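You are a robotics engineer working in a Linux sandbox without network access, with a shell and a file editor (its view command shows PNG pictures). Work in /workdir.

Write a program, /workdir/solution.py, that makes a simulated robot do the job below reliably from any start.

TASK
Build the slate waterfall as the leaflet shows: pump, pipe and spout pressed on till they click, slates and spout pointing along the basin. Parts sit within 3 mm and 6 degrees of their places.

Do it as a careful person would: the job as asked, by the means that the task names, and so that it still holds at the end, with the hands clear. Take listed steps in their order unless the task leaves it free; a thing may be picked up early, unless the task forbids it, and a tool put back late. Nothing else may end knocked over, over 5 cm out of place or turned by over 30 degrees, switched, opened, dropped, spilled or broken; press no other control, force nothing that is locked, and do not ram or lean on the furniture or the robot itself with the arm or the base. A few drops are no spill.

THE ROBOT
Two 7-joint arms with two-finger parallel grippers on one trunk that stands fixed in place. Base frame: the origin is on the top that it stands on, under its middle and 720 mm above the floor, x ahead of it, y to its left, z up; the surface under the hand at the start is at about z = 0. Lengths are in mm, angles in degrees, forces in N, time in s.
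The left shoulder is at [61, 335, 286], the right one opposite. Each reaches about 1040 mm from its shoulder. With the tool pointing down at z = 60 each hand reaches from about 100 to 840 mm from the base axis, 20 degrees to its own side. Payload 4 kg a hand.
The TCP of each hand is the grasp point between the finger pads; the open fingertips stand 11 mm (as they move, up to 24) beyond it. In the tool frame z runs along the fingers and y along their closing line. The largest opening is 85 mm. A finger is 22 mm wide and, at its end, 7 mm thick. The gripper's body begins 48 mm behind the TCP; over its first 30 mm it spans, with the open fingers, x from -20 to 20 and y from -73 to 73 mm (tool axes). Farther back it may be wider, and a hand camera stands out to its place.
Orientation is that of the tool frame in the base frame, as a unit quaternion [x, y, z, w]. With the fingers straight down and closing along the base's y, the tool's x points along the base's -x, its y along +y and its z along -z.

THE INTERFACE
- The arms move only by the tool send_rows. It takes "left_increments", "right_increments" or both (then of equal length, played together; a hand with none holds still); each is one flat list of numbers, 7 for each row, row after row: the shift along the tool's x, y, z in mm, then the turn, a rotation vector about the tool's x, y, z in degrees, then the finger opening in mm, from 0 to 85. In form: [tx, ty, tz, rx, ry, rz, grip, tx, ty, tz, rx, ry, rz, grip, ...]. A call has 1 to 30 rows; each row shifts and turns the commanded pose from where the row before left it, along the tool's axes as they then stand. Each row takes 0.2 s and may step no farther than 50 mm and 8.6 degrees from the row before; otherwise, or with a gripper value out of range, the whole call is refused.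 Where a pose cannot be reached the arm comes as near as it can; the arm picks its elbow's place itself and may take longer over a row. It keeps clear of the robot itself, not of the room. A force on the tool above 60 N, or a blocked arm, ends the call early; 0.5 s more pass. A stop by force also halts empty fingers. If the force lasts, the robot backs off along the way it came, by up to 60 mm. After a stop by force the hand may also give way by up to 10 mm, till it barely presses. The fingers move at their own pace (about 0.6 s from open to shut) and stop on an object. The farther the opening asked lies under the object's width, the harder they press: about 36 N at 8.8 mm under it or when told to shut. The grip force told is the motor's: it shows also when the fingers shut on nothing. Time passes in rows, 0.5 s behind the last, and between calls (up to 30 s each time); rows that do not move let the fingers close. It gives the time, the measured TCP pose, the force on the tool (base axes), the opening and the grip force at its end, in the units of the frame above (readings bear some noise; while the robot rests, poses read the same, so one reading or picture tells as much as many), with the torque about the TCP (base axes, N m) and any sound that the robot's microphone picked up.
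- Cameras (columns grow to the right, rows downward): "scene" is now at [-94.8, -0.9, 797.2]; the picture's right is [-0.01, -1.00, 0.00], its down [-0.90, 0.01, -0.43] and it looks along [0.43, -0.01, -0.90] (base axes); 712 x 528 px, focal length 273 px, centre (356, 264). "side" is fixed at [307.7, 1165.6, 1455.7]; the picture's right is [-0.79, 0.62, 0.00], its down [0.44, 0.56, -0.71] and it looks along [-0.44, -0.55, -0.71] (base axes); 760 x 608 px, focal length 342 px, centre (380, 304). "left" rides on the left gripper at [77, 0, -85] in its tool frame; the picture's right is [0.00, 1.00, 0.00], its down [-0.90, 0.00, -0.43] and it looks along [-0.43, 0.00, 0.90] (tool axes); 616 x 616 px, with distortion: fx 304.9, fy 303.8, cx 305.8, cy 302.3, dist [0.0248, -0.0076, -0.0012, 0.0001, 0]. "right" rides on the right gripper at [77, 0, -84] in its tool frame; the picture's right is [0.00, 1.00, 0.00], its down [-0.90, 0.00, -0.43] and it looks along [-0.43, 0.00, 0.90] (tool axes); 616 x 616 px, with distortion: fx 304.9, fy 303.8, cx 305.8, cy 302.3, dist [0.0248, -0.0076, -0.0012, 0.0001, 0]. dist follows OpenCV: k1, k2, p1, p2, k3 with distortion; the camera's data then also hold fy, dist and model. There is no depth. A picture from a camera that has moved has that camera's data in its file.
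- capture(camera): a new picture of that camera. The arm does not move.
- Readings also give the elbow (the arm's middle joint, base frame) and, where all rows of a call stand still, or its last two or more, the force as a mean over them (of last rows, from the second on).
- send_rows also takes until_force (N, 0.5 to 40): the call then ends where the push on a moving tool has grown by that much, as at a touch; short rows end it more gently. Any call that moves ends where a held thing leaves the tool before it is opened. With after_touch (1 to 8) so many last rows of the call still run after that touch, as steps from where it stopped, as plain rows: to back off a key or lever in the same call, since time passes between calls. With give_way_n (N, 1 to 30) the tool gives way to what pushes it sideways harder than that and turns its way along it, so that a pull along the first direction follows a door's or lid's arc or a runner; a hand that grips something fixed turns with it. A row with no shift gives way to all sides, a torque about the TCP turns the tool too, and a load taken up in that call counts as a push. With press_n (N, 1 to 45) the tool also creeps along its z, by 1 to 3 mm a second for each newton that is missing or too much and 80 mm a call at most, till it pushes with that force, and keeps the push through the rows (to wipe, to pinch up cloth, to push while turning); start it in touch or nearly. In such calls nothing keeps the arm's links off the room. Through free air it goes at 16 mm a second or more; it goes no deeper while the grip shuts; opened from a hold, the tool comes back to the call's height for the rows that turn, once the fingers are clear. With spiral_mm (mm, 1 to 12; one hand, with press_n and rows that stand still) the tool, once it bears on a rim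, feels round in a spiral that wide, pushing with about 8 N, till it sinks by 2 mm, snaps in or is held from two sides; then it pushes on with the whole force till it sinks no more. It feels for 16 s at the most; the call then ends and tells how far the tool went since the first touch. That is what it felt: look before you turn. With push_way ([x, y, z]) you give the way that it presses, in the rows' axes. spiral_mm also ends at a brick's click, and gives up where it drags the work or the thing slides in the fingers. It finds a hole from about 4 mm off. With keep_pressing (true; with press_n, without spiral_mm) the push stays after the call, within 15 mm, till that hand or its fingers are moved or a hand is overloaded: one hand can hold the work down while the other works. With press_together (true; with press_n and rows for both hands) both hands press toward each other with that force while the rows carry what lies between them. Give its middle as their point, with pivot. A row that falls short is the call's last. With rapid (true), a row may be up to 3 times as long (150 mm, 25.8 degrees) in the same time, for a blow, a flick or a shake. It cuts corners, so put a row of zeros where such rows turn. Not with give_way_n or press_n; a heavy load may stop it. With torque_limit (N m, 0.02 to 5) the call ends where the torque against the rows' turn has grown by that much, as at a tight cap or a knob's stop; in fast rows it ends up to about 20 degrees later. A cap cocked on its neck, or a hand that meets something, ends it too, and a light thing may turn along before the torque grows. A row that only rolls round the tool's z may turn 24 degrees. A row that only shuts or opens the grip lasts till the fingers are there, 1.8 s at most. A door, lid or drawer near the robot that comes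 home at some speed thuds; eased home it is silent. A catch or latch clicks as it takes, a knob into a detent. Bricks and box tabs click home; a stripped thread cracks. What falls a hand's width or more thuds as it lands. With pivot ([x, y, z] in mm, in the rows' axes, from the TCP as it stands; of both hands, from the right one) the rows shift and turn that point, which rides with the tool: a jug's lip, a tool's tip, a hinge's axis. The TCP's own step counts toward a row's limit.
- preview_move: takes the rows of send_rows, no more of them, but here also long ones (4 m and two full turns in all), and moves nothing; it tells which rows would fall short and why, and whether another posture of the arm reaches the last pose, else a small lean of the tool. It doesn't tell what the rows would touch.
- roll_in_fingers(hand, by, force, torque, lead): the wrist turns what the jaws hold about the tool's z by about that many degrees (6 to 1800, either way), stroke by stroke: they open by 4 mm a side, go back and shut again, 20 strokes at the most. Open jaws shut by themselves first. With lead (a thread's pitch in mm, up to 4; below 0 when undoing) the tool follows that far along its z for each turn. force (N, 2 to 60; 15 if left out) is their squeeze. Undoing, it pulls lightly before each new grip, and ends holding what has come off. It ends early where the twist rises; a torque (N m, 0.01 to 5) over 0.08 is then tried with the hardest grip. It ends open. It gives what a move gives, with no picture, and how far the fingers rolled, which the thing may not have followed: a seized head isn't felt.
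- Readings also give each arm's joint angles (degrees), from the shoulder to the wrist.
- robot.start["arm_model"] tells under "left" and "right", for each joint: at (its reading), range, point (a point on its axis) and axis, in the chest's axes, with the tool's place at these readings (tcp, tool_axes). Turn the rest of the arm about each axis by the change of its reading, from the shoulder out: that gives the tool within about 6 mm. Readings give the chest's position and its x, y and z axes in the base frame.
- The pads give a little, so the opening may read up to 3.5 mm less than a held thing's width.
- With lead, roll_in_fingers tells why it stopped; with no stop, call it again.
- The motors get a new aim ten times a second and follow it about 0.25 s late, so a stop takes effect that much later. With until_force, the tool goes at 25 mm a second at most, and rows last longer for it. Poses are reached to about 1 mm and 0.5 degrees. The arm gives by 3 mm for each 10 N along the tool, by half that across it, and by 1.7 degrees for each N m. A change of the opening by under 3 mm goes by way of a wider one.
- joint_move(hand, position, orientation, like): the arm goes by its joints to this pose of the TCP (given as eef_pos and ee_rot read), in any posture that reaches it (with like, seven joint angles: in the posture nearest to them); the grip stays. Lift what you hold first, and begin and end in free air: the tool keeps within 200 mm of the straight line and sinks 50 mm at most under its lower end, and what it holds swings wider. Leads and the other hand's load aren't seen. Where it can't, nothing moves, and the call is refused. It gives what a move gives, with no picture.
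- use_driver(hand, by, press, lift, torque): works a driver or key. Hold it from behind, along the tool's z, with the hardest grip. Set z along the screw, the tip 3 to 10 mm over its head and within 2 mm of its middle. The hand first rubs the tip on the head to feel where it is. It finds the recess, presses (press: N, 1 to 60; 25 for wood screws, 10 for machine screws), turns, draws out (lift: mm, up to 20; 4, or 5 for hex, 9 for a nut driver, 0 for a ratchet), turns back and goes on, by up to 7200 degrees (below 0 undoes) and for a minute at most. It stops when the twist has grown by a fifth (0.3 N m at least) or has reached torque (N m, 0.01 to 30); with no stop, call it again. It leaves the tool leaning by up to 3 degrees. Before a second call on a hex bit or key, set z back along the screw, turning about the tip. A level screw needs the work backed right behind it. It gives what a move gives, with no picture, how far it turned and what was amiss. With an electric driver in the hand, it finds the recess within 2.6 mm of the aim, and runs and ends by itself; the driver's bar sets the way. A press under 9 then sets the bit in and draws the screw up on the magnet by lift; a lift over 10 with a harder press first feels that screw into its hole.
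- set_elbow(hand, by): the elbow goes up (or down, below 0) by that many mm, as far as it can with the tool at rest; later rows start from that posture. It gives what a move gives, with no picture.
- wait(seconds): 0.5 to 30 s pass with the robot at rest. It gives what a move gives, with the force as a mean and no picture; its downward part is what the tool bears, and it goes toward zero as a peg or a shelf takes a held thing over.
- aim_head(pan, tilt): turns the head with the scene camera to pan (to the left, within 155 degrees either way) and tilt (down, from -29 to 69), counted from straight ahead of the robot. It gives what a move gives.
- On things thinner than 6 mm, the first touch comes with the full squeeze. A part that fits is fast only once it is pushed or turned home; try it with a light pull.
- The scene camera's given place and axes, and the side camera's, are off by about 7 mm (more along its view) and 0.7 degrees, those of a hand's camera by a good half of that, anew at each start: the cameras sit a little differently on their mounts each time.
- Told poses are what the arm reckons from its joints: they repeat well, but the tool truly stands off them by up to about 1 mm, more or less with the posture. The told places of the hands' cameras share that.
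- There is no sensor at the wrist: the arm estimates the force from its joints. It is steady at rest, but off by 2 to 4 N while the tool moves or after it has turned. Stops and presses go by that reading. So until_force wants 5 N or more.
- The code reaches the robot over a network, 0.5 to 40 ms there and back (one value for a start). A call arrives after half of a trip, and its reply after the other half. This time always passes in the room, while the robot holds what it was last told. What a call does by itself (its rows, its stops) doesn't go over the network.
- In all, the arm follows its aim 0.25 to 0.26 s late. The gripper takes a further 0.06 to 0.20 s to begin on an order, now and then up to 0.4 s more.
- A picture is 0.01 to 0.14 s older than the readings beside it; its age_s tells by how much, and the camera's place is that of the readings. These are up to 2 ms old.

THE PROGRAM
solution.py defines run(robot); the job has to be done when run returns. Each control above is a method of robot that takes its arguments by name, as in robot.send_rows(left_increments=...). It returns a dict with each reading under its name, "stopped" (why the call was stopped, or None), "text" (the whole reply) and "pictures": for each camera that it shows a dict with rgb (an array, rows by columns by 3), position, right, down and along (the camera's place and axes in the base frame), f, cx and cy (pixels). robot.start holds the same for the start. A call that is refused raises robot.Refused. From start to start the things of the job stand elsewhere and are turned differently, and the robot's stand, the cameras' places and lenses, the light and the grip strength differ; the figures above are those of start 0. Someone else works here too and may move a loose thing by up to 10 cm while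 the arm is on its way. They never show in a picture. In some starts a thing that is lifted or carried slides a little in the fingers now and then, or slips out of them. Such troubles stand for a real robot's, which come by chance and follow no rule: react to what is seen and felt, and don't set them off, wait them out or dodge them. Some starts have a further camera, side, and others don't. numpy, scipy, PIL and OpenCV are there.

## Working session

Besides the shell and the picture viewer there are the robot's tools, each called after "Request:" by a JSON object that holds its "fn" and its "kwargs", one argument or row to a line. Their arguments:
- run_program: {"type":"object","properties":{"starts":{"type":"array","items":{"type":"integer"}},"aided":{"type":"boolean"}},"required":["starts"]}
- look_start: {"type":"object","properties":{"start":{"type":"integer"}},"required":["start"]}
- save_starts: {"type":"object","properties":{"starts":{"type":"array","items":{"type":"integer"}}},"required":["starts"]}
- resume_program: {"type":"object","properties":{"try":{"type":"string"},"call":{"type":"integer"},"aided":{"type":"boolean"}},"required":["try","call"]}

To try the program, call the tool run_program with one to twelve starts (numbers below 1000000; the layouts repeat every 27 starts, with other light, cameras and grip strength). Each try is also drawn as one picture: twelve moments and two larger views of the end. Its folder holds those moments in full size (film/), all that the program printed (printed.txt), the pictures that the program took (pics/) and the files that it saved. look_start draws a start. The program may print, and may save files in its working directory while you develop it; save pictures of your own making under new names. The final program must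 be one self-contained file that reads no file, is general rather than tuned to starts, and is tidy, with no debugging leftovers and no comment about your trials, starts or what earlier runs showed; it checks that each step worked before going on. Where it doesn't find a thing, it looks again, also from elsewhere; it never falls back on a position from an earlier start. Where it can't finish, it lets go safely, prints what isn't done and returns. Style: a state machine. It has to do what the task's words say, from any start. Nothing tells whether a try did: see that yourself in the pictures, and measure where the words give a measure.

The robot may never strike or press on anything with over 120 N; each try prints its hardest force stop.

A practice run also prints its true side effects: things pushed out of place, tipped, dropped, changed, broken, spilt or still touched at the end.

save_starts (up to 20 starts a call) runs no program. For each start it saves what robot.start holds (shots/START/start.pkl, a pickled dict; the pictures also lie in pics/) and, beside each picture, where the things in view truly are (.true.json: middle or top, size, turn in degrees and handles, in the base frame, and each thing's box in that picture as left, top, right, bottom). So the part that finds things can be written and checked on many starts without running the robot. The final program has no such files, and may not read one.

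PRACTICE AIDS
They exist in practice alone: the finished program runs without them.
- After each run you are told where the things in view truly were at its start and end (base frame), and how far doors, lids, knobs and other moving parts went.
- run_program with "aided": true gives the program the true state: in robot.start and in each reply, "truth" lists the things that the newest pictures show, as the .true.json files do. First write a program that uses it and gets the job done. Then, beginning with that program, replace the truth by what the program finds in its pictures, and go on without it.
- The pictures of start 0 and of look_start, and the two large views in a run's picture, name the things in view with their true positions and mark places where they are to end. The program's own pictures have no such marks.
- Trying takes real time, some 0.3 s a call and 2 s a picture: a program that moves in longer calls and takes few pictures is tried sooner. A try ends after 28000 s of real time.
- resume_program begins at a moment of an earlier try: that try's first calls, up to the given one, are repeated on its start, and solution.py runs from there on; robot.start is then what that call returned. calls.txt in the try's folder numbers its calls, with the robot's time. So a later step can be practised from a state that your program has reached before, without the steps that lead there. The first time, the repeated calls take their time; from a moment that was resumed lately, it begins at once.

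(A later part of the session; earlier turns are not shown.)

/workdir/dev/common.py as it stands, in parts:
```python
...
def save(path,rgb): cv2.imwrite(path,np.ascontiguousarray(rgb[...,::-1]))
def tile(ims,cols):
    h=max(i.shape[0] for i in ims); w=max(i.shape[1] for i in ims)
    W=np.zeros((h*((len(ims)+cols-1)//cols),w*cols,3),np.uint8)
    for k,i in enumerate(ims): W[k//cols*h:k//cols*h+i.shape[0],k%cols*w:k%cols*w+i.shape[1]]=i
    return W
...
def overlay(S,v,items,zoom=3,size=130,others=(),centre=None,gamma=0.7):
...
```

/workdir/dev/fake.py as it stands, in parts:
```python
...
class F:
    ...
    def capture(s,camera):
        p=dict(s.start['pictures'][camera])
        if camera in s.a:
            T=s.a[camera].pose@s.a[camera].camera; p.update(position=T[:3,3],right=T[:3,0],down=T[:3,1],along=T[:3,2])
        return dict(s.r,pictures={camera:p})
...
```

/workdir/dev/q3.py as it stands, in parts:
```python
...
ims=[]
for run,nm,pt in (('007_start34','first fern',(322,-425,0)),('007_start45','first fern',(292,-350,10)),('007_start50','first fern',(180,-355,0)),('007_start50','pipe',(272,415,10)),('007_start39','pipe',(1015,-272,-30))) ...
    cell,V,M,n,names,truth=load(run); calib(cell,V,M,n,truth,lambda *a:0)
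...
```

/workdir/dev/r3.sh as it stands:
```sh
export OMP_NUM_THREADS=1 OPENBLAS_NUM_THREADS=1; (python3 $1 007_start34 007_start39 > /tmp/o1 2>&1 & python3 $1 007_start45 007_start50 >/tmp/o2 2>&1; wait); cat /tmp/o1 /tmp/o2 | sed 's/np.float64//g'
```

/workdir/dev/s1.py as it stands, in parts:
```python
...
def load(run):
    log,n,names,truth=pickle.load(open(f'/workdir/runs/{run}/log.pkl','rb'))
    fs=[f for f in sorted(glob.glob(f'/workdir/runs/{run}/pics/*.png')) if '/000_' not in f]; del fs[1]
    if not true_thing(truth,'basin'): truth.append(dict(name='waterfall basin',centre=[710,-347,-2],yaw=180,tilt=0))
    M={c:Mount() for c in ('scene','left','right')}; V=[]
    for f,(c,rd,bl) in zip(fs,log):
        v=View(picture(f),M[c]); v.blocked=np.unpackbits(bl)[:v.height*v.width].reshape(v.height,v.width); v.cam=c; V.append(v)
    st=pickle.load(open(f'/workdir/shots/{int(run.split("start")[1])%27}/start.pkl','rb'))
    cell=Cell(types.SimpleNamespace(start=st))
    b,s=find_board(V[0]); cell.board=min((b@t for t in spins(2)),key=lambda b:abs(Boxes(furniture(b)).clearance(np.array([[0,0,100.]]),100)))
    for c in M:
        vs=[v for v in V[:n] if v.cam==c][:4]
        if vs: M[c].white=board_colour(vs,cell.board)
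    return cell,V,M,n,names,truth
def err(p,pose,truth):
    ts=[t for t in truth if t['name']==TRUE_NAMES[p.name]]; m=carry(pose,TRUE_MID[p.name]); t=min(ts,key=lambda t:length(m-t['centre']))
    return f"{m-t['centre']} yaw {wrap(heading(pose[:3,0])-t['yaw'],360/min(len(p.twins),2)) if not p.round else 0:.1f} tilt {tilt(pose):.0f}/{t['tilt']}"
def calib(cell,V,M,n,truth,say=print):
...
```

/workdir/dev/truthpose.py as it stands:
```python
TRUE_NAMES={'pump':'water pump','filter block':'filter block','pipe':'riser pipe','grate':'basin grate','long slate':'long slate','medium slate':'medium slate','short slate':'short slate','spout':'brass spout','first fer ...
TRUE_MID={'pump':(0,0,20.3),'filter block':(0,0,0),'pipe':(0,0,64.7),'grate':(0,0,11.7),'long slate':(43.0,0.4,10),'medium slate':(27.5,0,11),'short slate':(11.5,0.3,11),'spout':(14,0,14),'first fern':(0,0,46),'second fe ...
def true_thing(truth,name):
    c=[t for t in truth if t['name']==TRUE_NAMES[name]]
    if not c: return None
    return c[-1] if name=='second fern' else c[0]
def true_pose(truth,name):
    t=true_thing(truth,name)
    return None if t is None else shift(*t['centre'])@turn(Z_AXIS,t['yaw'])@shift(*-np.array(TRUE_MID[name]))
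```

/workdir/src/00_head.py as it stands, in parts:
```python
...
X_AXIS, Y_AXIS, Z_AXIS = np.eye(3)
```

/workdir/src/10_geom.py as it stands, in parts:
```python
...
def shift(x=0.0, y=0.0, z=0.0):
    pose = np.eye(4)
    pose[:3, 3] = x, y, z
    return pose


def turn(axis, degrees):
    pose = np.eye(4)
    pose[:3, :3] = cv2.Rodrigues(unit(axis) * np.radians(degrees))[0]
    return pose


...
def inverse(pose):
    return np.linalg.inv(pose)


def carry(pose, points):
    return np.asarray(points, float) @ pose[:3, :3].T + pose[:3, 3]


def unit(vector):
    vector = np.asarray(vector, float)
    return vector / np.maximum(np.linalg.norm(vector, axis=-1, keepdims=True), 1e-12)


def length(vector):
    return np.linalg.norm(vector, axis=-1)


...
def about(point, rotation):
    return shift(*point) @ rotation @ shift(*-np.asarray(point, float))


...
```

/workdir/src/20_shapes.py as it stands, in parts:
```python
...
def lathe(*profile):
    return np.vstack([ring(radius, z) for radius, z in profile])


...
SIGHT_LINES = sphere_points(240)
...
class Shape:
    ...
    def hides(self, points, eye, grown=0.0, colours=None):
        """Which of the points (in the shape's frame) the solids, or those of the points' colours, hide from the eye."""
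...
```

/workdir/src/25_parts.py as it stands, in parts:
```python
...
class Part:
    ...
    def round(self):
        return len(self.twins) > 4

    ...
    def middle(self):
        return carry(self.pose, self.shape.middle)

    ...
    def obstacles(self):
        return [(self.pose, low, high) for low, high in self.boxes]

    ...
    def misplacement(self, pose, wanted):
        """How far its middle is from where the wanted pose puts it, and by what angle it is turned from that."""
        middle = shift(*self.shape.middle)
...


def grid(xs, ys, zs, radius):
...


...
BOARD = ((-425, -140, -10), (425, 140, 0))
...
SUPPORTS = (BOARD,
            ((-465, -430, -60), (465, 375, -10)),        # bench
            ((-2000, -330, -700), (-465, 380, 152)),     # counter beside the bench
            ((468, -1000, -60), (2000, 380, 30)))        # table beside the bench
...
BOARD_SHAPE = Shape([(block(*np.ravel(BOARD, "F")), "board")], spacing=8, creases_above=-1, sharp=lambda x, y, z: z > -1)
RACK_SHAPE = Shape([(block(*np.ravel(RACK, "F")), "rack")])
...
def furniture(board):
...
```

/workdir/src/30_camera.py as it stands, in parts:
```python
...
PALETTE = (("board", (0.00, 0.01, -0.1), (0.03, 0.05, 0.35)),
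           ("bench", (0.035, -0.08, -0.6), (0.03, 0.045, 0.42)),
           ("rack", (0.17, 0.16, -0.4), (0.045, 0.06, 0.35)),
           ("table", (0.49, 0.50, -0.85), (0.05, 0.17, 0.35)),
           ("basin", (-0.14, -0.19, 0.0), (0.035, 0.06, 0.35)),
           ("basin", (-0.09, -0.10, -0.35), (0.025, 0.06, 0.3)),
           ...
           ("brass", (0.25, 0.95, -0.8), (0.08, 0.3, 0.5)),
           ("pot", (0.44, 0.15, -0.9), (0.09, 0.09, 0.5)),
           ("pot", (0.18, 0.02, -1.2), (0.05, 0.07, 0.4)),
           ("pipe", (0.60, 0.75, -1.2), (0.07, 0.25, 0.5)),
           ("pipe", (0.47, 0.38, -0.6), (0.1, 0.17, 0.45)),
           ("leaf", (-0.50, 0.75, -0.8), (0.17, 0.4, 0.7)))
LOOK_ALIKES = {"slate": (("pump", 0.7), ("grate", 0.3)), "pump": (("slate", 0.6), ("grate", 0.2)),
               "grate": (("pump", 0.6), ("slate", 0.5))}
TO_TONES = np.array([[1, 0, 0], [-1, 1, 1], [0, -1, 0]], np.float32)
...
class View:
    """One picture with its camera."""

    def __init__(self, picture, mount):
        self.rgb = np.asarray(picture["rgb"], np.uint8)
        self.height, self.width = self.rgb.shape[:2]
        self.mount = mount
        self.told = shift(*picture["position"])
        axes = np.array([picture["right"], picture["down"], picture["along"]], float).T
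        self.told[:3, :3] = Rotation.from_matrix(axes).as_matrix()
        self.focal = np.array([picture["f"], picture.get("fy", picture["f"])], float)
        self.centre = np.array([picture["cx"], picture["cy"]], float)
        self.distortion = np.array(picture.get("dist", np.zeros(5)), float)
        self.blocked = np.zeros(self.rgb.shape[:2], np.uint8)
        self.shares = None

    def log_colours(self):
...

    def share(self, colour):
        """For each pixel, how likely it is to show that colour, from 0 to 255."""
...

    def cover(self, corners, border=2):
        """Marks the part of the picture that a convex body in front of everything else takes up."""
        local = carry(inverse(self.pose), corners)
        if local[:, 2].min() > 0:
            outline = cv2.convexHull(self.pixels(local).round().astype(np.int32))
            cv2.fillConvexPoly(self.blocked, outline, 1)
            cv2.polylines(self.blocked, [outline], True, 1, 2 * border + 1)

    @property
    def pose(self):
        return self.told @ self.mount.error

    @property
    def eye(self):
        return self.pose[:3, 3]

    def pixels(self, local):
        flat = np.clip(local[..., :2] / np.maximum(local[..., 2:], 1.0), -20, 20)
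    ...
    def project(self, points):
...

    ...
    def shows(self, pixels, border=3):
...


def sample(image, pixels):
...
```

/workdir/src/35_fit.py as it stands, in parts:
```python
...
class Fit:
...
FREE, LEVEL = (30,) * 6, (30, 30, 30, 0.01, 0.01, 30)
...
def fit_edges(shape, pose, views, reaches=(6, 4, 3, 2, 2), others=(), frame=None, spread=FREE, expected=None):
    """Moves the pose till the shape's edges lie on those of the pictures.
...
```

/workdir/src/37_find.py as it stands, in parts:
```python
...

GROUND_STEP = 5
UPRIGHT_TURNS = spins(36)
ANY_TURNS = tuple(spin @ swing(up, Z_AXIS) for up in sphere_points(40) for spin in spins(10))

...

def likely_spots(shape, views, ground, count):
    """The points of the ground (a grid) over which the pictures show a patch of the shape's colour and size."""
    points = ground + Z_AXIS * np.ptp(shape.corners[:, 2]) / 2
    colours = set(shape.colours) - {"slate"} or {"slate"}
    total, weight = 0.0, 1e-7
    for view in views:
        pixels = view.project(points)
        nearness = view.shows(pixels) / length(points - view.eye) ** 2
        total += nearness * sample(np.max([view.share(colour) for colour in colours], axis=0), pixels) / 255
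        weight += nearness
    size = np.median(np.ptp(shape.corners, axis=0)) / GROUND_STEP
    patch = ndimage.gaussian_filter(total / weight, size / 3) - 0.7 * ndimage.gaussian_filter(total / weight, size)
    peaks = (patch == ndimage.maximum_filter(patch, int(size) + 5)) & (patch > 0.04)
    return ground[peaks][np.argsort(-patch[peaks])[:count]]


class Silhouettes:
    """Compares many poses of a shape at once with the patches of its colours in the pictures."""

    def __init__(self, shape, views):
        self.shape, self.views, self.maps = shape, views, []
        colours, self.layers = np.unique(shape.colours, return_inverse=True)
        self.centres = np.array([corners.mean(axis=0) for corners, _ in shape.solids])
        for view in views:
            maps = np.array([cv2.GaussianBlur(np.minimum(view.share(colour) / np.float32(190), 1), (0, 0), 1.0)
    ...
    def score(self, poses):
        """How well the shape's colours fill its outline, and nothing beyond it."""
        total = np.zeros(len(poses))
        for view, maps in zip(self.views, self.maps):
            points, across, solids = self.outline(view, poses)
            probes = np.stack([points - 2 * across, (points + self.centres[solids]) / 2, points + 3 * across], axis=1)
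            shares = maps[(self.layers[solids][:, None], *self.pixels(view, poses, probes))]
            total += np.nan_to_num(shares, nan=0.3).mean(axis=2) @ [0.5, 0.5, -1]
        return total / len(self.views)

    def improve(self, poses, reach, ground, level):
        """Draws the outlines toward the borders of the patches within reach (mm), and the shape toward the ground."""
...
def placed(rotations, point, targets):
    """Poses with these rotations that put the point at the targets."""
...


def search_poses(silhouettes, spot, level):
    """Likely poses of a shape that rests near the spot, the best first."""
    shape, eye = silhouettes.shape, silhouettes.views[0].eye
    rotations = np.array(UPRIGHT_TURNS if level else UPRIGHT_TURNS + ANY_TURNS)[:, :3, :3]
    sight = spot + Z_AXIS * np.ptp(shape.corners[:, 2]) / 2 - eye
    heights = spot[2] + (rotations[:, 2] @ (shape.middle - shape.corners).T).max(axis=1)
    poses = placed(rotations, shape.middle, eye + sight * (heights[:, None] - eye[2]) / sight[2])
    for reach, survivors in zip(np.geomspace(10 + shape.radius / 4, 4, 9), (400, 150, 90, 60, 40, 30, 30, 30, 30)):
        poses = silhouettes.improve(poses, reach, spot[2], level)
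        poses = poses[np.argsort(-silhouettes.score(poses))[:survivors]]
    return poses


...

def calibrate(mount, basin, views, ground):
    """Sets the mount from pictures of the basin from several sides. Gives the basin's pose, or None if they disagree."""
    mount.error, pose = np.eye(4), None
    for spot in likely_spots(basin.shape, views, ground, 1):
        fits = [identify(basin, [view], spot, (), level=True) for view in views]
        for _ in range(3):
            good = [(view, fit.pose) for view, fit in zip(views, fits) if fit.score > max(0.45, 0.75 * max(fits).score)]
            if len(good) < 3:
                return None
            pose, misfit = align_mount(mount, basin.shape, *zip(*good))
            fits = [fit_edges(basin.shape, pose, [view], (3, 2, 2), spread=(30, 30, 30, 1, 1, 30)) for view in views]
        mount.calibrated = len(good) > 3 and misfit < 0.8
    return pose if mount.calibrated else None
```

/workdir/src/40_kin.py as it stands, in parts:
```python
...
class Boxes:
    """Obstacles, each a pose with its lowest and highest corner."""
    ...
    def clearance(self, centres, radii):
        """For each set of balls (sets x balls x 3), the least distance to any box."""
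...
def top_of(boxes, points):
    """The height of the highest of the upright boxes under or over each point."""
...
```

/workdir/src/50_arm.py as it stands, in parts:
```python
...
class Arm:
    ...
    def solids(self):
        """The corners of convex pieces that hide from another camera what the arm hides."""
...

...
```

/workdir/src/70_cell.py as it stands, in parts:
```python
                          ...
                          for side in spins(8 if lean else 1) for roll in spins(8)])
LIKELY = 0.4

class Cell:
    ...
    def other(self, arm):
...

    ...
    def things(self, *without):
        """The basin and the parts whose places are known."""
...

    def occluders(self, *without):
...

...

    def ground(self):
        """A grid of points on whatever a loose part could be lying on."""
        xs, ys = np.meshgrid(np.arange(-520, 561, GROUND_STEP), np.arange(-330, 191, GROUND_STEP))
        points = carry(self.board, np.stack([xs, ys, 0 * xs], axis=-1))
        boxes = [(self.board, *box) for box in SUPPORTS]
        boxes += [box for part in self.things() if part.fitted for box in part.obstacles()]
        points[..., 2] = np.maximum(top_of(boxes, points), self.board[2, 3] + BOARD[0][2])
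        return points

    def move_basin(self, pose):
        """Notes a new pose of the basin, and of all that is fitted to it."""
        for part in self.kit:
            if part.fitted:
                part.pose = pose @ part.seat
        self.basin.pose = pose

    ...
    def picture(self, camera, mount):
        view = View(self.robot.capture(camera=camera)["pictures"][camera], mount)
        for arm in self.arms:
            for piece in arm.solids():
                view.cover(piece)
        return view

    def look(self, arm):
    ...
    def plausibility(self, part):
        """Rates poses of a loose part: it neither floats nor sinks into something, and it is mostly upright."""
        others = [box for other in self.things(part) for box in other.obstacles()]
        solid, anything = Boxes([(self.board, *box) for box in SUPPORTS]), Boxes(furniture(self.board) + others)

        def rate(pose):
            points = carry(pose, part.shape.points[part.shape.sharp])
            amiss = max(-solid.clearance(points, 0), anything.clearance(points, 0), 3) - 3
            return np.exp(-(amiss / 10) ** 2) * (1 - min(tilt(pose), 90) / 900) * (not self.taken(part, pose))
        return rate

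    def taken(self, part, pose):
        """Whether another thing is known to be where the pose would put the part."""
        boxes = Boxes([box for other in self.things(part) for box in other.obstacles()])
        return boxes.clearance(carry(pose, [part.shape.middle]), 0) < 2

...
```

View /tmp/m.png

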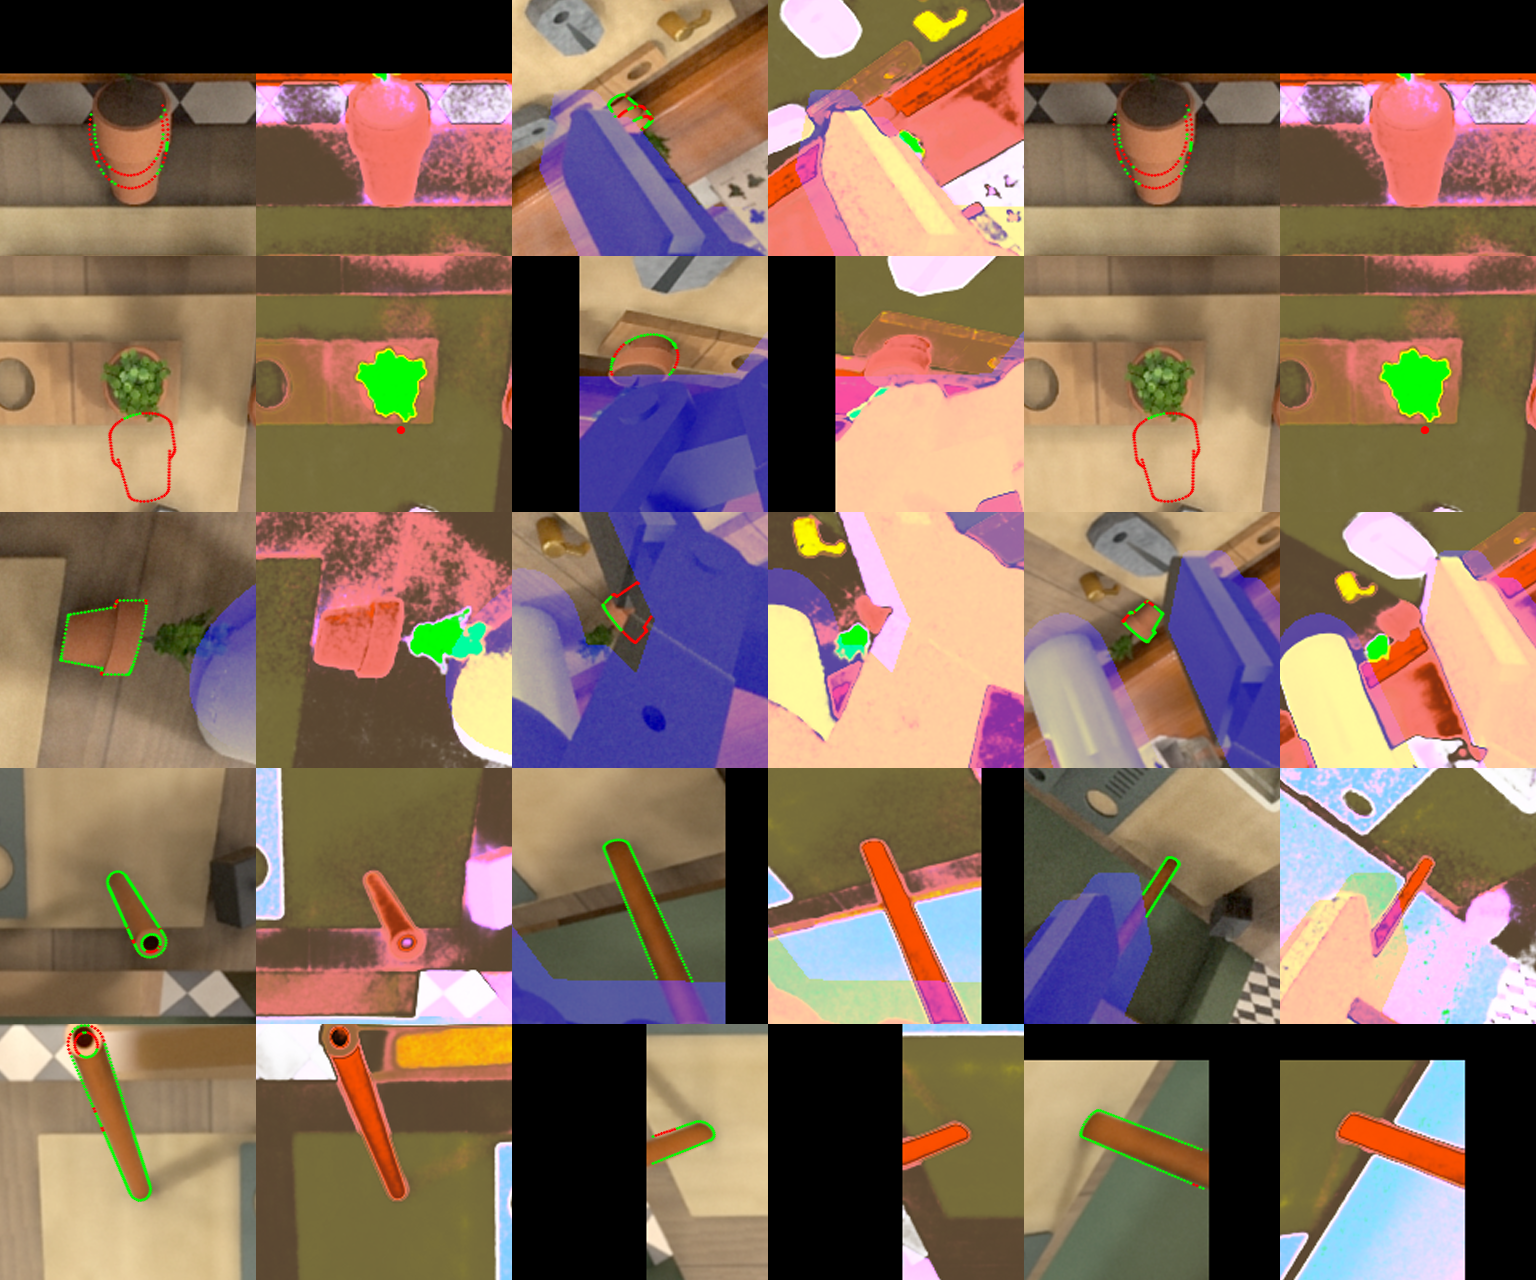

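```bash
cd /workdir/dev && cat > q4.py <<'E'
from s1 import *
D={}
def grab(v,name,pts,cell,own=None):
    px=v.project(pts); k=v.shows(px,5)&(length(pts-v.eye)<450)&(carry(inverse(v.pose),pts)[:,2]>50)
    for q in cell.things():
        into=inverse(q.pose); k&=~q.shape.hides(carry(into,pts),carry(into,v.eye),-0.3 if q is own else 14)
    if name!='rack':
        into=inverse(cell.board); k&=~RACK_SHAPE.hides(carry(into,pts),carry(into,v.eye),2)
    if name=='bench': k&=~BOARD_SHAPE.hides(carry(into,pts),carry(into,v.eye),3)
    if k.any():
        t=(sample(v.L,px[k][None])[0]-v.mount.white)@TO_TONES; D.setdefault(name,[]).append(t)
for run in ('007_start34','007_start39','007_start45','007_start50'):
    cell,V,M,n,names,truth=load(run); calib(cell,V,M,n,truth,lambda *a:0)
    for p in cell.kit:
        p.pose=true_pose(truth,p.name)
        vs=[v for v,m in zip(V[n:],names) if m==p.name]
        if p.pose is not None and vs and true_thing(truth,p.name)['tilt']==0: p.pose=fit_edges(p.shape,p.pose,vs,spread=LEVEL).pose; p.ok=1
    for v in V[1:]:
        v.L=v.log_colours()
        grab(v,'bench',carry(cell.board,np.array(grid(range(430,461,5),range(-130,130,8),(-10,),0)+grid(range(-450,461,25),range(-215,-145,15),(-10,),0))[:,:3]),cell)
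        grab(v,'rack',carry(cell.board,np.array(grid((354,396),range(-86,46,4),(22,),0)+grid(range(354,396,4),(-30,-15,-5),(22,),0))[:,:3]),cell)
        for p in cell.things():
            if not hasattr(p,'ok'): continue
            e=carry(inverse(p.pose),v.eye)
            if 'fern' in p.name: P=lathe((19.4,29),(19.4,36),(14,10),(15.3,19)); nm='pot'
            elif p.name=='pipe': P=lathe(*[(7,z) for z in range(8,125,12)]); nm='pipe'
            else: continue
            P=P[np.sum(unit(P*[1,1,0])*unit(e-P),1)>0.25]
            if len(P): grab(v,nm,carry(p.pose,P),cell,p)
im=np.full((600,1400,3),255,np.uint8); C=dict(bench=(90,90,90),rack=(0,170,0),pot=(255,0,255),pipe=(255,120,0))
for k,L in D.items():
    t=np.vstack(L); print(k,len(t),np.percentile(t,[5,50,95],axis=0).round(2).T.tolist())
    for a in t[np.random.permutation(len(t))[:4000]]:
        cv2.circle(im,(int(100+a[0]*600),int(500-a[1]*380)),1,C[k],-1); cv2.circle(im,(int(800+a[0]*600),int(100-a[2]*190)),1,C[k],-1)
for nm,m,s in PALETTE:
    if m[0]>-0.05:
        cv2.ellipse(im,(int(100+m[0]*600),int(500-m[1]*380)),(int(s[0]*600),int(s[1]*380)),0,0,360,(0,0,255),1); cv2.putText(im,nm,(int(100+m[0]*600),int(500-m[1]*380)),0,.5,(0,0,255))
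        cv2.ellipse(im,(int(800+m[0]*600),int(100-m[2]*190)),(int(s[0]*600),int(s[2]*190)),0,0,360,(0,0,255),1)
for x in np.arange(0,1,.1): cv2.putText(im,f'{x:.1f}',(int(90+x*600),590),0,.4,(0,0,0)); cv2.putText(im,f'{x:.1f}',(int(790+x*600),590),0,.4,(0,0,0))
for y in np.arange(-.2,1.3,.2): cv2.putText(im,f'{y:.1f}',(0,int(504-y*380)),0,.4,(0,0,0))
for y in np.arange(-2.5,.6,.5): cv2.putText(im,f'{y:.1f}',(700,int(104-y*190)),0,.4,(0,0,0))
save('/tmp/m.png',im)
E
python3 q4.py
```

```text
bench 7651 [[0.01, 0.05, 0.12], [-0.14, -0.08, 0.01], [-1.31, -0.53, -0.21]]
pot 1088 [[0.34, 0.47, 0.56], [0.05, 0.15, 0.34], [-1.53, -0.88, -0.49]]
pipe 2417 [[0.26, 0.56, 0.65], [0.2, 0.62, 0.97], [-1.55, -1.2, -0.88]]
rack 2778 [[0.01, 0.14, 0.2], [-0.04, 0.07, 0.17], [-1.17, -0.34, -0.13]]
```

View /tmp/m.png

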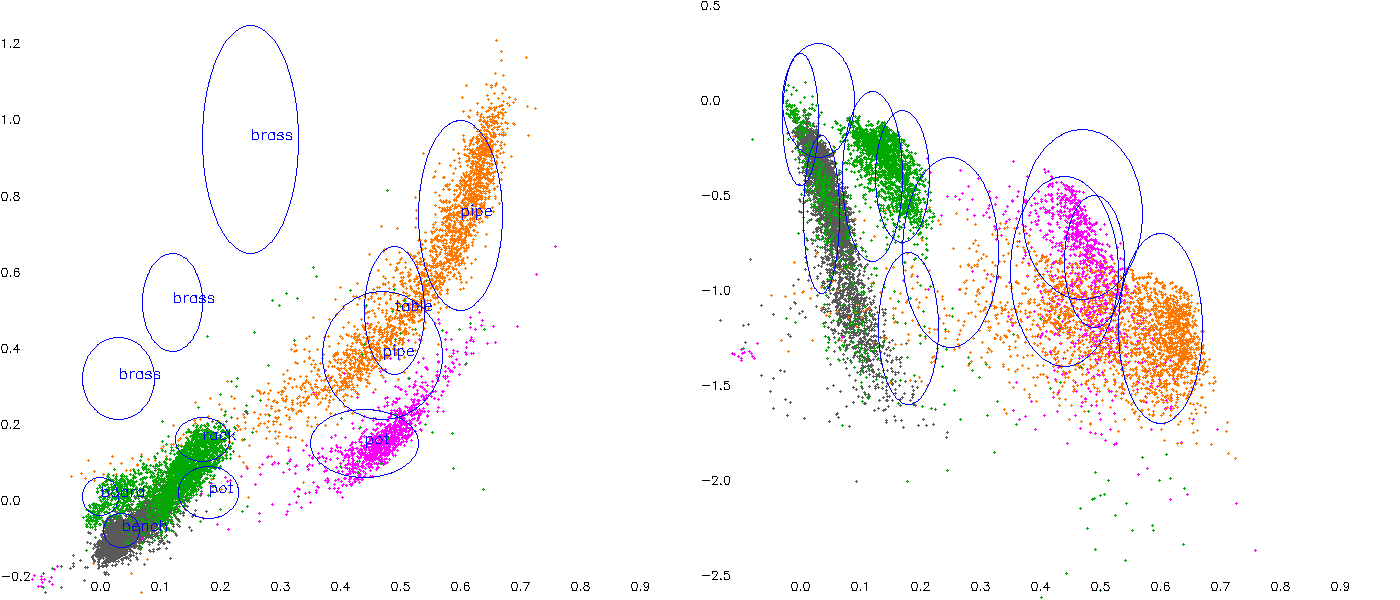

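```bash
cd /workdir && python3 - <<'E'
p='src/30_camera.py'; s=open(p).read()
s=s.replace('''           ("rack", (0.17, 0.16, -0.4), (0.045, 0.06, 0.35)),
           ("table", (0.49, 0.50, -0.85), (0.05, 0.17, 0.35)),
''','''           ("bench", (0.10, -0.03, -1.15), (0.04, 0.06, 0.35)),
           ("rack", (0.145, 0.08, -0.35), (0.035, 0.07, 0.3)),
           ("table", (0.49, 0.42, -0.45), (0.05, 0.13, 0.3)),
''')
s=s.replace('''           ("pot", (0.44, 0.15, -0.9), (0.09, 0.09, 0.5)),
           ("pot", (0.18, 0.02, -1.2), (0.05, 0.07, 0.4)),
           ("pipe", (0.60, 0.75, -1.2), (0.07, 0.25, 0.5)),
           ("pipe", (0.47, 0.38, -0.6), (0.1, 0.17, 0.45)),
''','''           ("pot", (0.45, 0.13, -0.85), (0.06, 0.07, 0.45)),
           ("pot", (0.56, 0.32, -1.4), (0.05, 0.09, 0.4)),
           ("soil", (0.20, 0.02, -1.4), (0.05, 0.07, 0.4)),
           ("pipe", (0.61, 0.80, -1.25), (0.05, 0.18, 0.4)),
           ("pipe", (0.44, 0.40, -1.05), (0.08, 0.11, 0.4)),
''')
s=s.replace('''"grate": (("pump", 0.6), ("slate", 0.5))}''','''"grate": (("pump", 0.6), ("slate", 0.5)), "pot": (("soil", 0.4), ("leaf", 0.4)), "pipe": (("table", 0.4),)}''')
s=s.replace('''    def __init__(self, picture, mount):''','''    def __init__(self, picture, mount, in_front=()):''')
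s=s.replace('''        self.blocked = np.zeros(self.rgb.shape[:2], np.uint8)
        self.shares = None
''','''        self.in_front = in_front
        self.blocked = self.covered()
        self.shares = None
''')
a=s.index('    def cover(self'); b=s.index('    @property\n    def pose')
s=s[:a]+'''    def covered(self):
        """The part of the picture that the convex bodies in front of everything else take up."""
        mask = np.zeros((self.height, self.width), np.uint8)
        for corners in self.in_front:
            local = carry(inverse(self.pose), corners)
            if local[:, 2].min() > 0:
                outline = cv2.convexHull(self.pixels(local).round().astype(np.int32))
                cv2.fillConvexPoly(mask, outline, 1)
                cv2.polylines(mask, [outline], True, 1, 5)
        return mask

'''+s[b:]
open(p,'w').write(s)

p='src/37_find.py'; s=open(p).read()
a=s.index('def likely_spots'); b=s.index('class Silhouettes')
s=s[:a]+'''def likely_spots(shape, views, ground):
    """The points over the ground (a grid) where the pictures show a patch of the shape's colour and size, the best first."""
    colour = "leaf" if "leaf" in shape.colours else shape.colours[0]
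    points = ground + Z_AXIS * min(np.ptp(shape.corners[:, 2]) / 2, 40)
    total, weight = 0.0, 1e-7
    for view in views:
        pixels = view.project(points)
        nearness = view.shows(pixels) / length(points - view.eye) ** 2
        total += nearness * sample(view.share(colour), pixels) / 255
        weight += nearness
    size = np.median(np.ptp(shape.corners, axis=0)) / GROUND_STEP
    patch = ndimage.white_tophat(total / weight, int(2.5 * size))
    patch = ndimage.gaussian_filter(patch, size / 3) - 0.7 * ndimage.gaussian_filter(patch, size)
    peaks = (patch == ndimage.maximum_filter(patch, int(size) + 7)) & (patch > 0.03)
    return points[peaks][np.argsort(-patch[peaks])]


'''+s[b:]
s=s.replace('''            total += np.nan_to_num(shares, nan=0.3).mean(axis=2) @ [0.5, 0.5, -1]''','''            total += np.nan_to_num([0.5, 0.5, -1] @ shares, nan=UNSEEN).mean(axis=1)''')
s=s.replace('''GROUND_STEP = 5
''','''GROUND_STEP = 5
UNSEEN = 0.35                   # what a hidden piece of an outline counts for, between a wrong one (0) and a right one (1)
''')
a=s.index('def search_poses'); b=s.index('def calibrate')
s=s[:a]+'''def search_poses(silhouettes, spot, floor, level):
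    """Likely poses of a shape that shows at the spot and rests at the floor's height, the best first."""
    shape, eye = silhouettes.shape, silhouettes.views[0].eye
    rotations = np.array(UPRIGHT_TURNS if level else UPRIGHT_TURNS + ANY_TURNS)[:, :3, :3]
    heights = floor + (rotations[:, 2] @ (shape.middle - shape.corners).T).max(axis=1)
    poses = placed(rotations, shape.middle, eye + (spot - eye) * (heights[:, None] - eye[2]) / (spot[2] - eye[2]))
    for reach, survivors in zip(np.geomspace(10 + shape.radius / 4, 4, 9), (400, 150, 90, 60, 40, 30, 30, 30, 30)):
        poses = silhouettes.improve(poses, reach, floor, level)
        poses = poses[np.argsort(-silhouettes.score(poses))[:survivors]]
    return poses[silhouettes.score(poses) > UNSEEN + 0.03]


def clearest(views, spot, radius):
    """The three pictures, at most, that show the room around the spot best."""
    shown = np.array([view.shows(view.project(spot + 0.7 * radius * SIGHT_LINES)).mean() for view in views])
    merit = (shown > 0.4) * shown ** 3 / [length(view.eye - spot) for view in views]
    return [views[i] for i in np.argsort(-merit)[:3] if merit[i] > 0.4 * merit.max()]


def identify(part, views, spot, floor, others=(), plausible=lambda pose: 1.0):
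    """The best fit of the part near the spot; its score also tells how well the part's colours fill it."""
    def fit_from(pose):
        fit = fit_edges(shape, pose, views, others=others, spread=LEVEL if part.fitted else FREE)
        fit.score *= np.sqrt(np.clip(silhouettes.score(fit.pose[None])[0], 0, 1)) * plausible(fit.pose)
        return fit

    shape, nothing = part.shape, Fit(0.0, shift(*spot))
    views = clearest(views, spot, shape.radius)
    if not views:
        return nothing
    silhouettes = Silhouettes(shape, views)
    distinct = list(search_poses(silhouettes, spot, floor, True)[:1])
    for pose in () if part.fitted else search_poses(silhouettes, spot, floor, False):
        if all(part.misplacement(pose, other)[1] > 12 for other in distinct):
            distinct.append(pose)
    best = max(map(fit_from, distinct[:4]), default=nothing)
    if best.score < 0.2:
        return best
    flips = [turn(Z_AXIS, 180), turn(X_AXIS, 180), turn(Y_AXIS, 180), turn(X_AXIS, 90)][:1 if part.fitted else 4]
    return max(best, *(fit_from(best.pose @ about(shape.middle, flip)) for flip in flips))


'''+s[b:]
s=s.replace('''likely_spots(basin.shape, views, ground, 1):
        fits = [identify(basin, [view], spot, (), level=True) for view in views]''','''likely_spots(basin.shape, views, ground)[:1]:
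        fits = [identify(basin, [view], spot, spot[2] - basin.shape.middle[2]) for view in views]''')
s=s.replace('''misfit < 0.8
    return''','''misfit < 0.8
    for view in views:
        view.blocked = view.covered()
    return''')
open(p,'w').write(s)

p='src/70_cell.py'; s=open(p).read()
s=s.replace('''        view = View(self.robot.capture(camera=camera)["pictures"][camera], mount)
        for arm in self.arms:
            for piece in arm.solids():
                view.cover(piece)
        return view
''','''        robot_itself = [piece for arm in self.arms for piece in arm.solids()]
        return View(self.robot.capture(camera=camera)["pictures"][camera], mount, robot_itself)
''')
a=s.index('    def ground'); b=s.index('    def move_basin')
s=s[:a]+'''    def floor_under(self, points):
        """The height of whatever a loose part at each of the points would be lying on."""
        boxes = [(self.board, *box) for box in SUPPORTS]
        boxes += [box for part in self.things() if part.fitted for box in part.obstacles()]
        return np.maximum(top_of(boxes, points), self.board[2, 3] + BOARD[0][2])

    def ground(self):
        """A grid of points over the bench."""
        xs, ys = np.meshgrid(np.arange(-480, 541, GROUND_STEP), np.arange(-380, 191, GROUND_STEP))
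        points = carry(self.board, np.stack([xs, ys, 0 * xs], axis=-1))
        points[..., 2] = self.floor_under(points)
        return points

'''+s[b:]
s=s.replace('''solid, anything = Boxes([(self.board, *box) for box in SUPPORTS]), Boxes(furniture(self.board) + others)''','''solid = Boxes([(self.board, np.add(low, (0, 0, -100)), high) for low, high in SUPPORTS])
        anything = Boxes(furniture(self.board) + others)''')
s=s.replace('''(not self.taken(part, pose))
        return rate''','''(self.room_at(carry(pose, part.shape.middle), part) > 2)
        return rate''')
a=s.index('    def taken')
s=s[:a]+'''    def room_at(self, point, *without):
        """How far the point is from the known things."""
        return Boxes([box for other in self.things(*without) for box in other.obstacles()]).clearance(point[None], 0)

    def sightings(self, part, views):
        """Where the pictures may show the part, the likeliest first."""
        others, plausible, fits = self.occluders(part), self.plausibility(part), []
        for spot in [spot for spot in likely_spots(part.shape, views, self.ground()) if self.room_at(spot, part) > 0][:8]:
            fits.append(identify(part, views, spot, self.floor_under(spot), others, plausible))
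            if fits[-1].score > SURE:
                break
        return sorted(fits, reverse=True)


'''
s=s.replace("LIKELY = 0.4","MAYBE, LIKELY, SURE = 0.25, 0.45, 0.55")
open(p,'w').write(s)
E
cd dev; cat > s3.py <<'E'
from s1 import *
for run in sys.argv[1:]:
    cell,V,M,n,names,truth=load(run); calib(cell,V,M,n,truth,lambda *a:0)
    t=time.time()
    for p in cell.kit[::-1]:
        F=cell.sightings(p,V[1:n])
        if F and F[0].score>LIKELY: p.pose=F[0].pose
        print('  ',p.name,F and err(p,F[0].pose,truth),[round(float(f.score),2) for f in F])
    print(run,'time',round(time.time()-t))
E
python3 - <<'E'
s=open('s1.py').read()
s=s.replace('''        v=View(picture(f),M[c]); v.blocked=np.unpackbits(bl)[:v.height*v.width].reshape(v.height,v.width); v.cam=c; V.append(v)
''','''        cell.readings.update(rd); v=View(picture(f),M[c],[x for a in cell.arms for x in a.solids()]); v.cam=c; V.append(v)
''')
a=s.index("    st=pickle"); b=s.index("    b,s=find_board")
blk=s[a:b]; s=s[:a]+s[b:]; s=s.replace("    M={c:",blk+"    M={c:")
open('s1.py','w').write(s)
E
bash r3.sh s3.py
```

```text
   second fern [-1.2 -0.3 -0.7] yaw 0.0 tilt 1/0 [0.68]
   first fern [-1.1 -0.3 -0.3] yaw 0.0 tilt 0/0 [0.0, 0.0, 0.0, 0.0, 0.0, 0.0, 0.0, 0.0]
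   spout [-1.3 -0.2 -1. ] yaw -0.5 tilt 1/0 [0.76, 0.31, 0.27]
   short slate [-0.8 -0.  -0.9] yaw -0.3 tilt 2/0 [0.68, 0.38, 0.36, 0.31]
   medium slate [-0.7  0.3 -1.7] yaw 0.1 tilt 2/0 [0.72, 0.41]
   long slate [-0.9 -1.7 -1.9] yaw 0.5 tilt 7/8 [0.76]
   grate [-1.1  0.6 -0.6] yaw -0.1 tilt 0/0 [0.74]
   pipe [-3.2  3.1 -5.2] yaw 0.0 tilt 1/0 [0.71]
   filter block [-3.5  1.1 -4.2] yaw -68.1 tilt 90/90 [0.77]
   pump [-2.3 -0.7 -0.9] yaw -0.1 tilt 27/26 [0.62]
007_start34 time 24
   second fern [-0.9 -0.4 -2.6] yaw 0.0 tilt 3/0 [0.66]
   first fern [ 0.4 -0.6 -2.3] yaw 0.0 tilt 1/0 [0.64]
   spout [-0.2 -0.2 -1.1] yaw 1.8 tilt 4/0 [0.73, 0.25, 0.24]
   short slate [2.2 0.2 0.9] yaw -0.5 tilt 0/0 [0.81, 0.33]
   medium slate [-1.4  0.5 -0.5] yaw 1.0 tilt 2/0 [0.7]
   long slate [ 0.4 -0.9  0.3] yaw 0.7 tilt 5/8 [0.66]
   grate [ 1.7 -0.2 -5. ] yaw 0.3 tilt 1/0 [0.62]
   pipe [ 6.3  3.2 -9.9] yaw 0.0 tilt 177/0 [0.5, 0.44, 0.44, 0.38, 0.28, 0.19, 0.0, 0.0]
   filter block [-0.6  1.  -1.9] yaw 0.1 tilt 1/0 [0.84]
   pump [ 0.9 -0.  -1.6] yaw 0.3 tilt 1/0 [0.63]
007_start39 time 21
   second fern [-0.2 -0.6 -3. ] yaw 0.0 tilt 1/0 [0.62, 0.44]
   first fern [ 1.3 -1.  -7.1] yaw 0.0 tilt 1/0 [0.44, 0.0, 0.0, 0.0, 0.0, 0.0, 0.0]
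   spout [ 1.2 -0.  -2.2] yaw 0.3 tilt 1/0 [0.8, 0.24, 0.24]
   short slate [ 1.1 -0.1 -1. ] yaw -0.7 tilt 2/0 [0.78]
   medium slate [ 1.5  0.6 -2.1] yaw 0.0 tilt 3/0 [0.76, 0.38]
   long slate [1.  1.8 0.1] yaw 0.0 tilt 4/0 [0.79]
   grate [ 1.1  1.4 -0.4] yaw -0.1 tilt 1/0 [0.8]
   pipe [1.1 0.7 0.3] yaw 0.0 tilt 0/0 [0.73]
   filter block [ 0.2  1.1 -3.4] yaw 0.6 tilt 90/90 [0.64]
   pump [0.4 0.2 0.4] yaw 1.1 tilt 9/12 [0.61]
007_start45 time 19
   second fern [ 1.4  0.6 -0.4] yaw 0.0 tilt 0/0 [0.61]
   first fern [ 1.6  1.6 -0.9] yaw 0.0 tilt 73/75 [0.63]
   spout [ 1.2  1.3 -1.8] yaw 0.1 tilt 2/0 [0.67, 0.27, 0.27]
   short slate [ 1.  -0.1 -0.9] yaw -0.8 tilt 2/0 [0.78]
   medium slate [ 1.3  0.4 -0.3] yaw -0.0 tilt 1/0 [0.72, 0.39]
   long slate [ 1.1  3.2 -0.4] yaw -0.3 tilt 5/0 [0.75]
   grate [1.2 1.5 0. ] yaw -0.0 tilt 1/0 [0.78]
   pipe [1.4 0.6 0.1] yaw 0.0 tilt 0/0 [0.71]
   filter block [ 1.2  0.6 -0.3] yaw -0.4 tilt 0/0 [0.75]
   pump [ 1.5  0.8 -1.4] yaw 1.7 tilt 21/21 [0.6]
007_start50 time 21
```

```bash
cd /workdir/dev; cat > s4.py <<'E'
from s1 import *
for run in sys.argv[1:]:
    cell,V,M,n,names,truth=load(run); calib(cell,V,M,n,truth,lambda *a:a[0]!='board' and print(*a[:2]))
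    t=time.time(); ims=[]; out={}
    for p in cell.kit[::-1]:
        vs=[v for v,m in zip(V[n:],names) if m==p.name]
        if not vs: continue
        c=carry(true_pose(truth,p.name),p.shape.middle)+[4,-3,0]
        f=identify(p,vs,c,cell.floor_under(c),cell.occluders(p),cell.plausibility(p)); p.pose=f.pose
        print('  ',p.name,vs[0].cam,err(p,f.pose,truth),round(f.score,2),[round(length(v.eye-c)) for v in vs]); out[p.name]=f.pose
        ims+=[overlay(S,v,[(p.shape,f.pose)],260/(z:=int(750*p.shape.radius/length(v.eye-c))),z,cell.occluders(p)) for v in vs]
    print(run,'time',round(time.time()-t)); save(f'/tmp/{run}.png',tile(ims,6))
    pickle.dump((out,{k:(m.error,m.white) for k,m in M.items()},cell.basin.pose,cell.board),open(f'/tmp/{run}.pkl','wb'))
E
bash r3.sh s4.py
```

```text
left [-1.1 -0.2  0.2] yaw -0.0 tilt 0/0
right [-1.6 -0.5 -0.7] yaw 0.2 tilt 0/0
   second fern right [-1.  -0.8 -1.9] yaw 0.0 tilt 44/43 0.57 [184, 184]
   first fern right [-1.7 -0.1 -0.5] yaw 0.0 tilt 1/0 0.67 [184, 186]
   spout right [-1.3  0.5 -0.9] yaw 0.1 tilt 1/0 0.82 [160, 161]
   short slate right [-1.9  0.7  0.7] yaw -0.3 tilt 1/0 0.72 [172, 169]
   medium slate right [0.  1.9 4.5] yaw 0.1 tilt 7/0 0.66 [189, 190]
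   long slate right [ 0.3 -1.2 -1.1] yaw 0.7 tilt 7/8 0.71 [208, 208]
   grate left [-1.2  0.8 -0.5] yaw -0.0 tilt 0/0 0.81 [280, 278]
   pipe left [-1.  -0.4  0. ] yaw 0.0 tilt 0/0 0.57 [212, 210]
   filter block left [-1.3  0.3  0.4] yaw -45.2 tilt 90/90 0.77 [161, 162]
   pump left [-2.  -0.8  0.4] yaw 0.0 tilt 26/26 0.62 [169, 168]
007_start34 time 17
right [-0.2  0.3 -0.7] yaw 0.3 tilt 0/0
   second fern right [-0.2 -0.5 -0.2] yaw 0.0 tilt 0/0 0.68 [187, 188]
   first fern right [-0.7 -0.1 -1.2] yaw 0.0 tilt 1/0 0.72 [185, 186]
   spout right [-0.4  0.4 -0.5] yaw 0.1 tilt 1/0 0.76 [163, 162]
   short slate right [ 0.1  0.9 -0.2] yaw 0.1 tilt 2/0 0.74 [172, 175]
   medium slate right [-0.6  0.9  0.8] yaw 0.7 tilt 4/0 0.56 [192, 194]
   long slate right [ 0.3 -0.5 -0.1] yaw -0.0 tilt 8/8 0.76 [212, 213]
   grate right [ 0.8  0.6 -1.3] yaw 0.3 tilt 0/0 0.77 [280, 281]
   pipe right [-0.3  0.5 -2.9] yaw 0.0 tilt 1/0 0.71 [213, 211]
   filter block right [-0.7 -0.  -1.1] yaw 0.4 tilt 1/0 0.89 [162, 163]
   pump right [-0.6 -0.3 -1.9] yaw 0.2 tilt 1/0 0.66 [169, 169]
007_start39 time 15
left [0.9 0.1 0.6] yaw -0.1 tilt 0/0
right [ 1.5 -0.4 -0.7] yaw 0.0 tilt 0/0
   second fern right [ 0.6 -0.6 -1.9] yaw 0.0 tilt 0/0 0.76 [202, 201]
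   first fern right [ 1.4 -0.3 -0.1] yaw 0.0 tilt 0/0 0.6 [202, 203]
   spout right [ 1.  -0.1 -1.2] yaw 0.5 tilt 1/0 0.81 [178, 180]
   short slate right [ 1.7 -0.1  0.7] yaw -0.3 tilt 2/0 0.77 [188, 189]
   medium slate right [2.2 0.4 2.7] yaw -0.1 tilt 5/0 0.63 [207, 208]
   long slate right [1.7 1.6 0.6] yaw -0.1 tilt 1/0 0.83 [227, 228]
   grate left [ 1.3  1.2 -1.1] yaw -0.1 tilt 0/0 0.81 [281, 281]
   pipe left [ 1.   0.5 -0.3] yaw 0.0 tilt 0/0 0.64 [211, 211]
   filter block left [0.6 0.9 0. ] yaw 0.2 tilt 90/90 0.81 [162, 221]
   pump left [ 0.  -0.3  0.3] yaw 0.3 tilt 11/12 0.65 [170, 232]
007_start45 time 17
left [1.2 0.4 0.3] yaw 0.0 tilt 0/0
right [ 1.4  1.  -0.6] yaw -0.2 tilt 0/0
   second fern right [ 2.8  0.7 -5.1] yaw 0.0 tilt 82/75 0.6 [191, 193]
   first fern right [1.7 0.7 0.3] yaw 0.0 tilt 0/0 0.68 [191, 194]
   spout right [ 1.4  0.9 -1. ] yaw -0.6 tilt 0/0 0.76 [167, 169]
   short slate right [ 1.2  0.3 -0.1] yaw -0.6 tilt 2/0 0.71 [178, 180]
   medium slate right [ 1.3  0.2 -0.3] yaw -0.1 tilt 3/0 0.68 [198, 198]
   long slate right [1.9 2.6 0.8] yaw -0.3 tilt 2/0 0.82 [217, 219]
   grate left [ 1.1  1.7 -0.1] yaw -0.0 tilt 1/0 0.8 [288, 288]
   pipe left [ 0.6  0.2 -3.3] yaw 0.0 tilt 1/0 0.58 [219, 222]
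   filter block left [ 1.2  0.5 -0.2] yaw -0.5 tilt 1/0 0.86 [170, 173]
   pump left [ 0.8  0.5 -0.4] yaw 0.5 tilt 20/21 0.69 [179, 177]
007_start50 time 18
```

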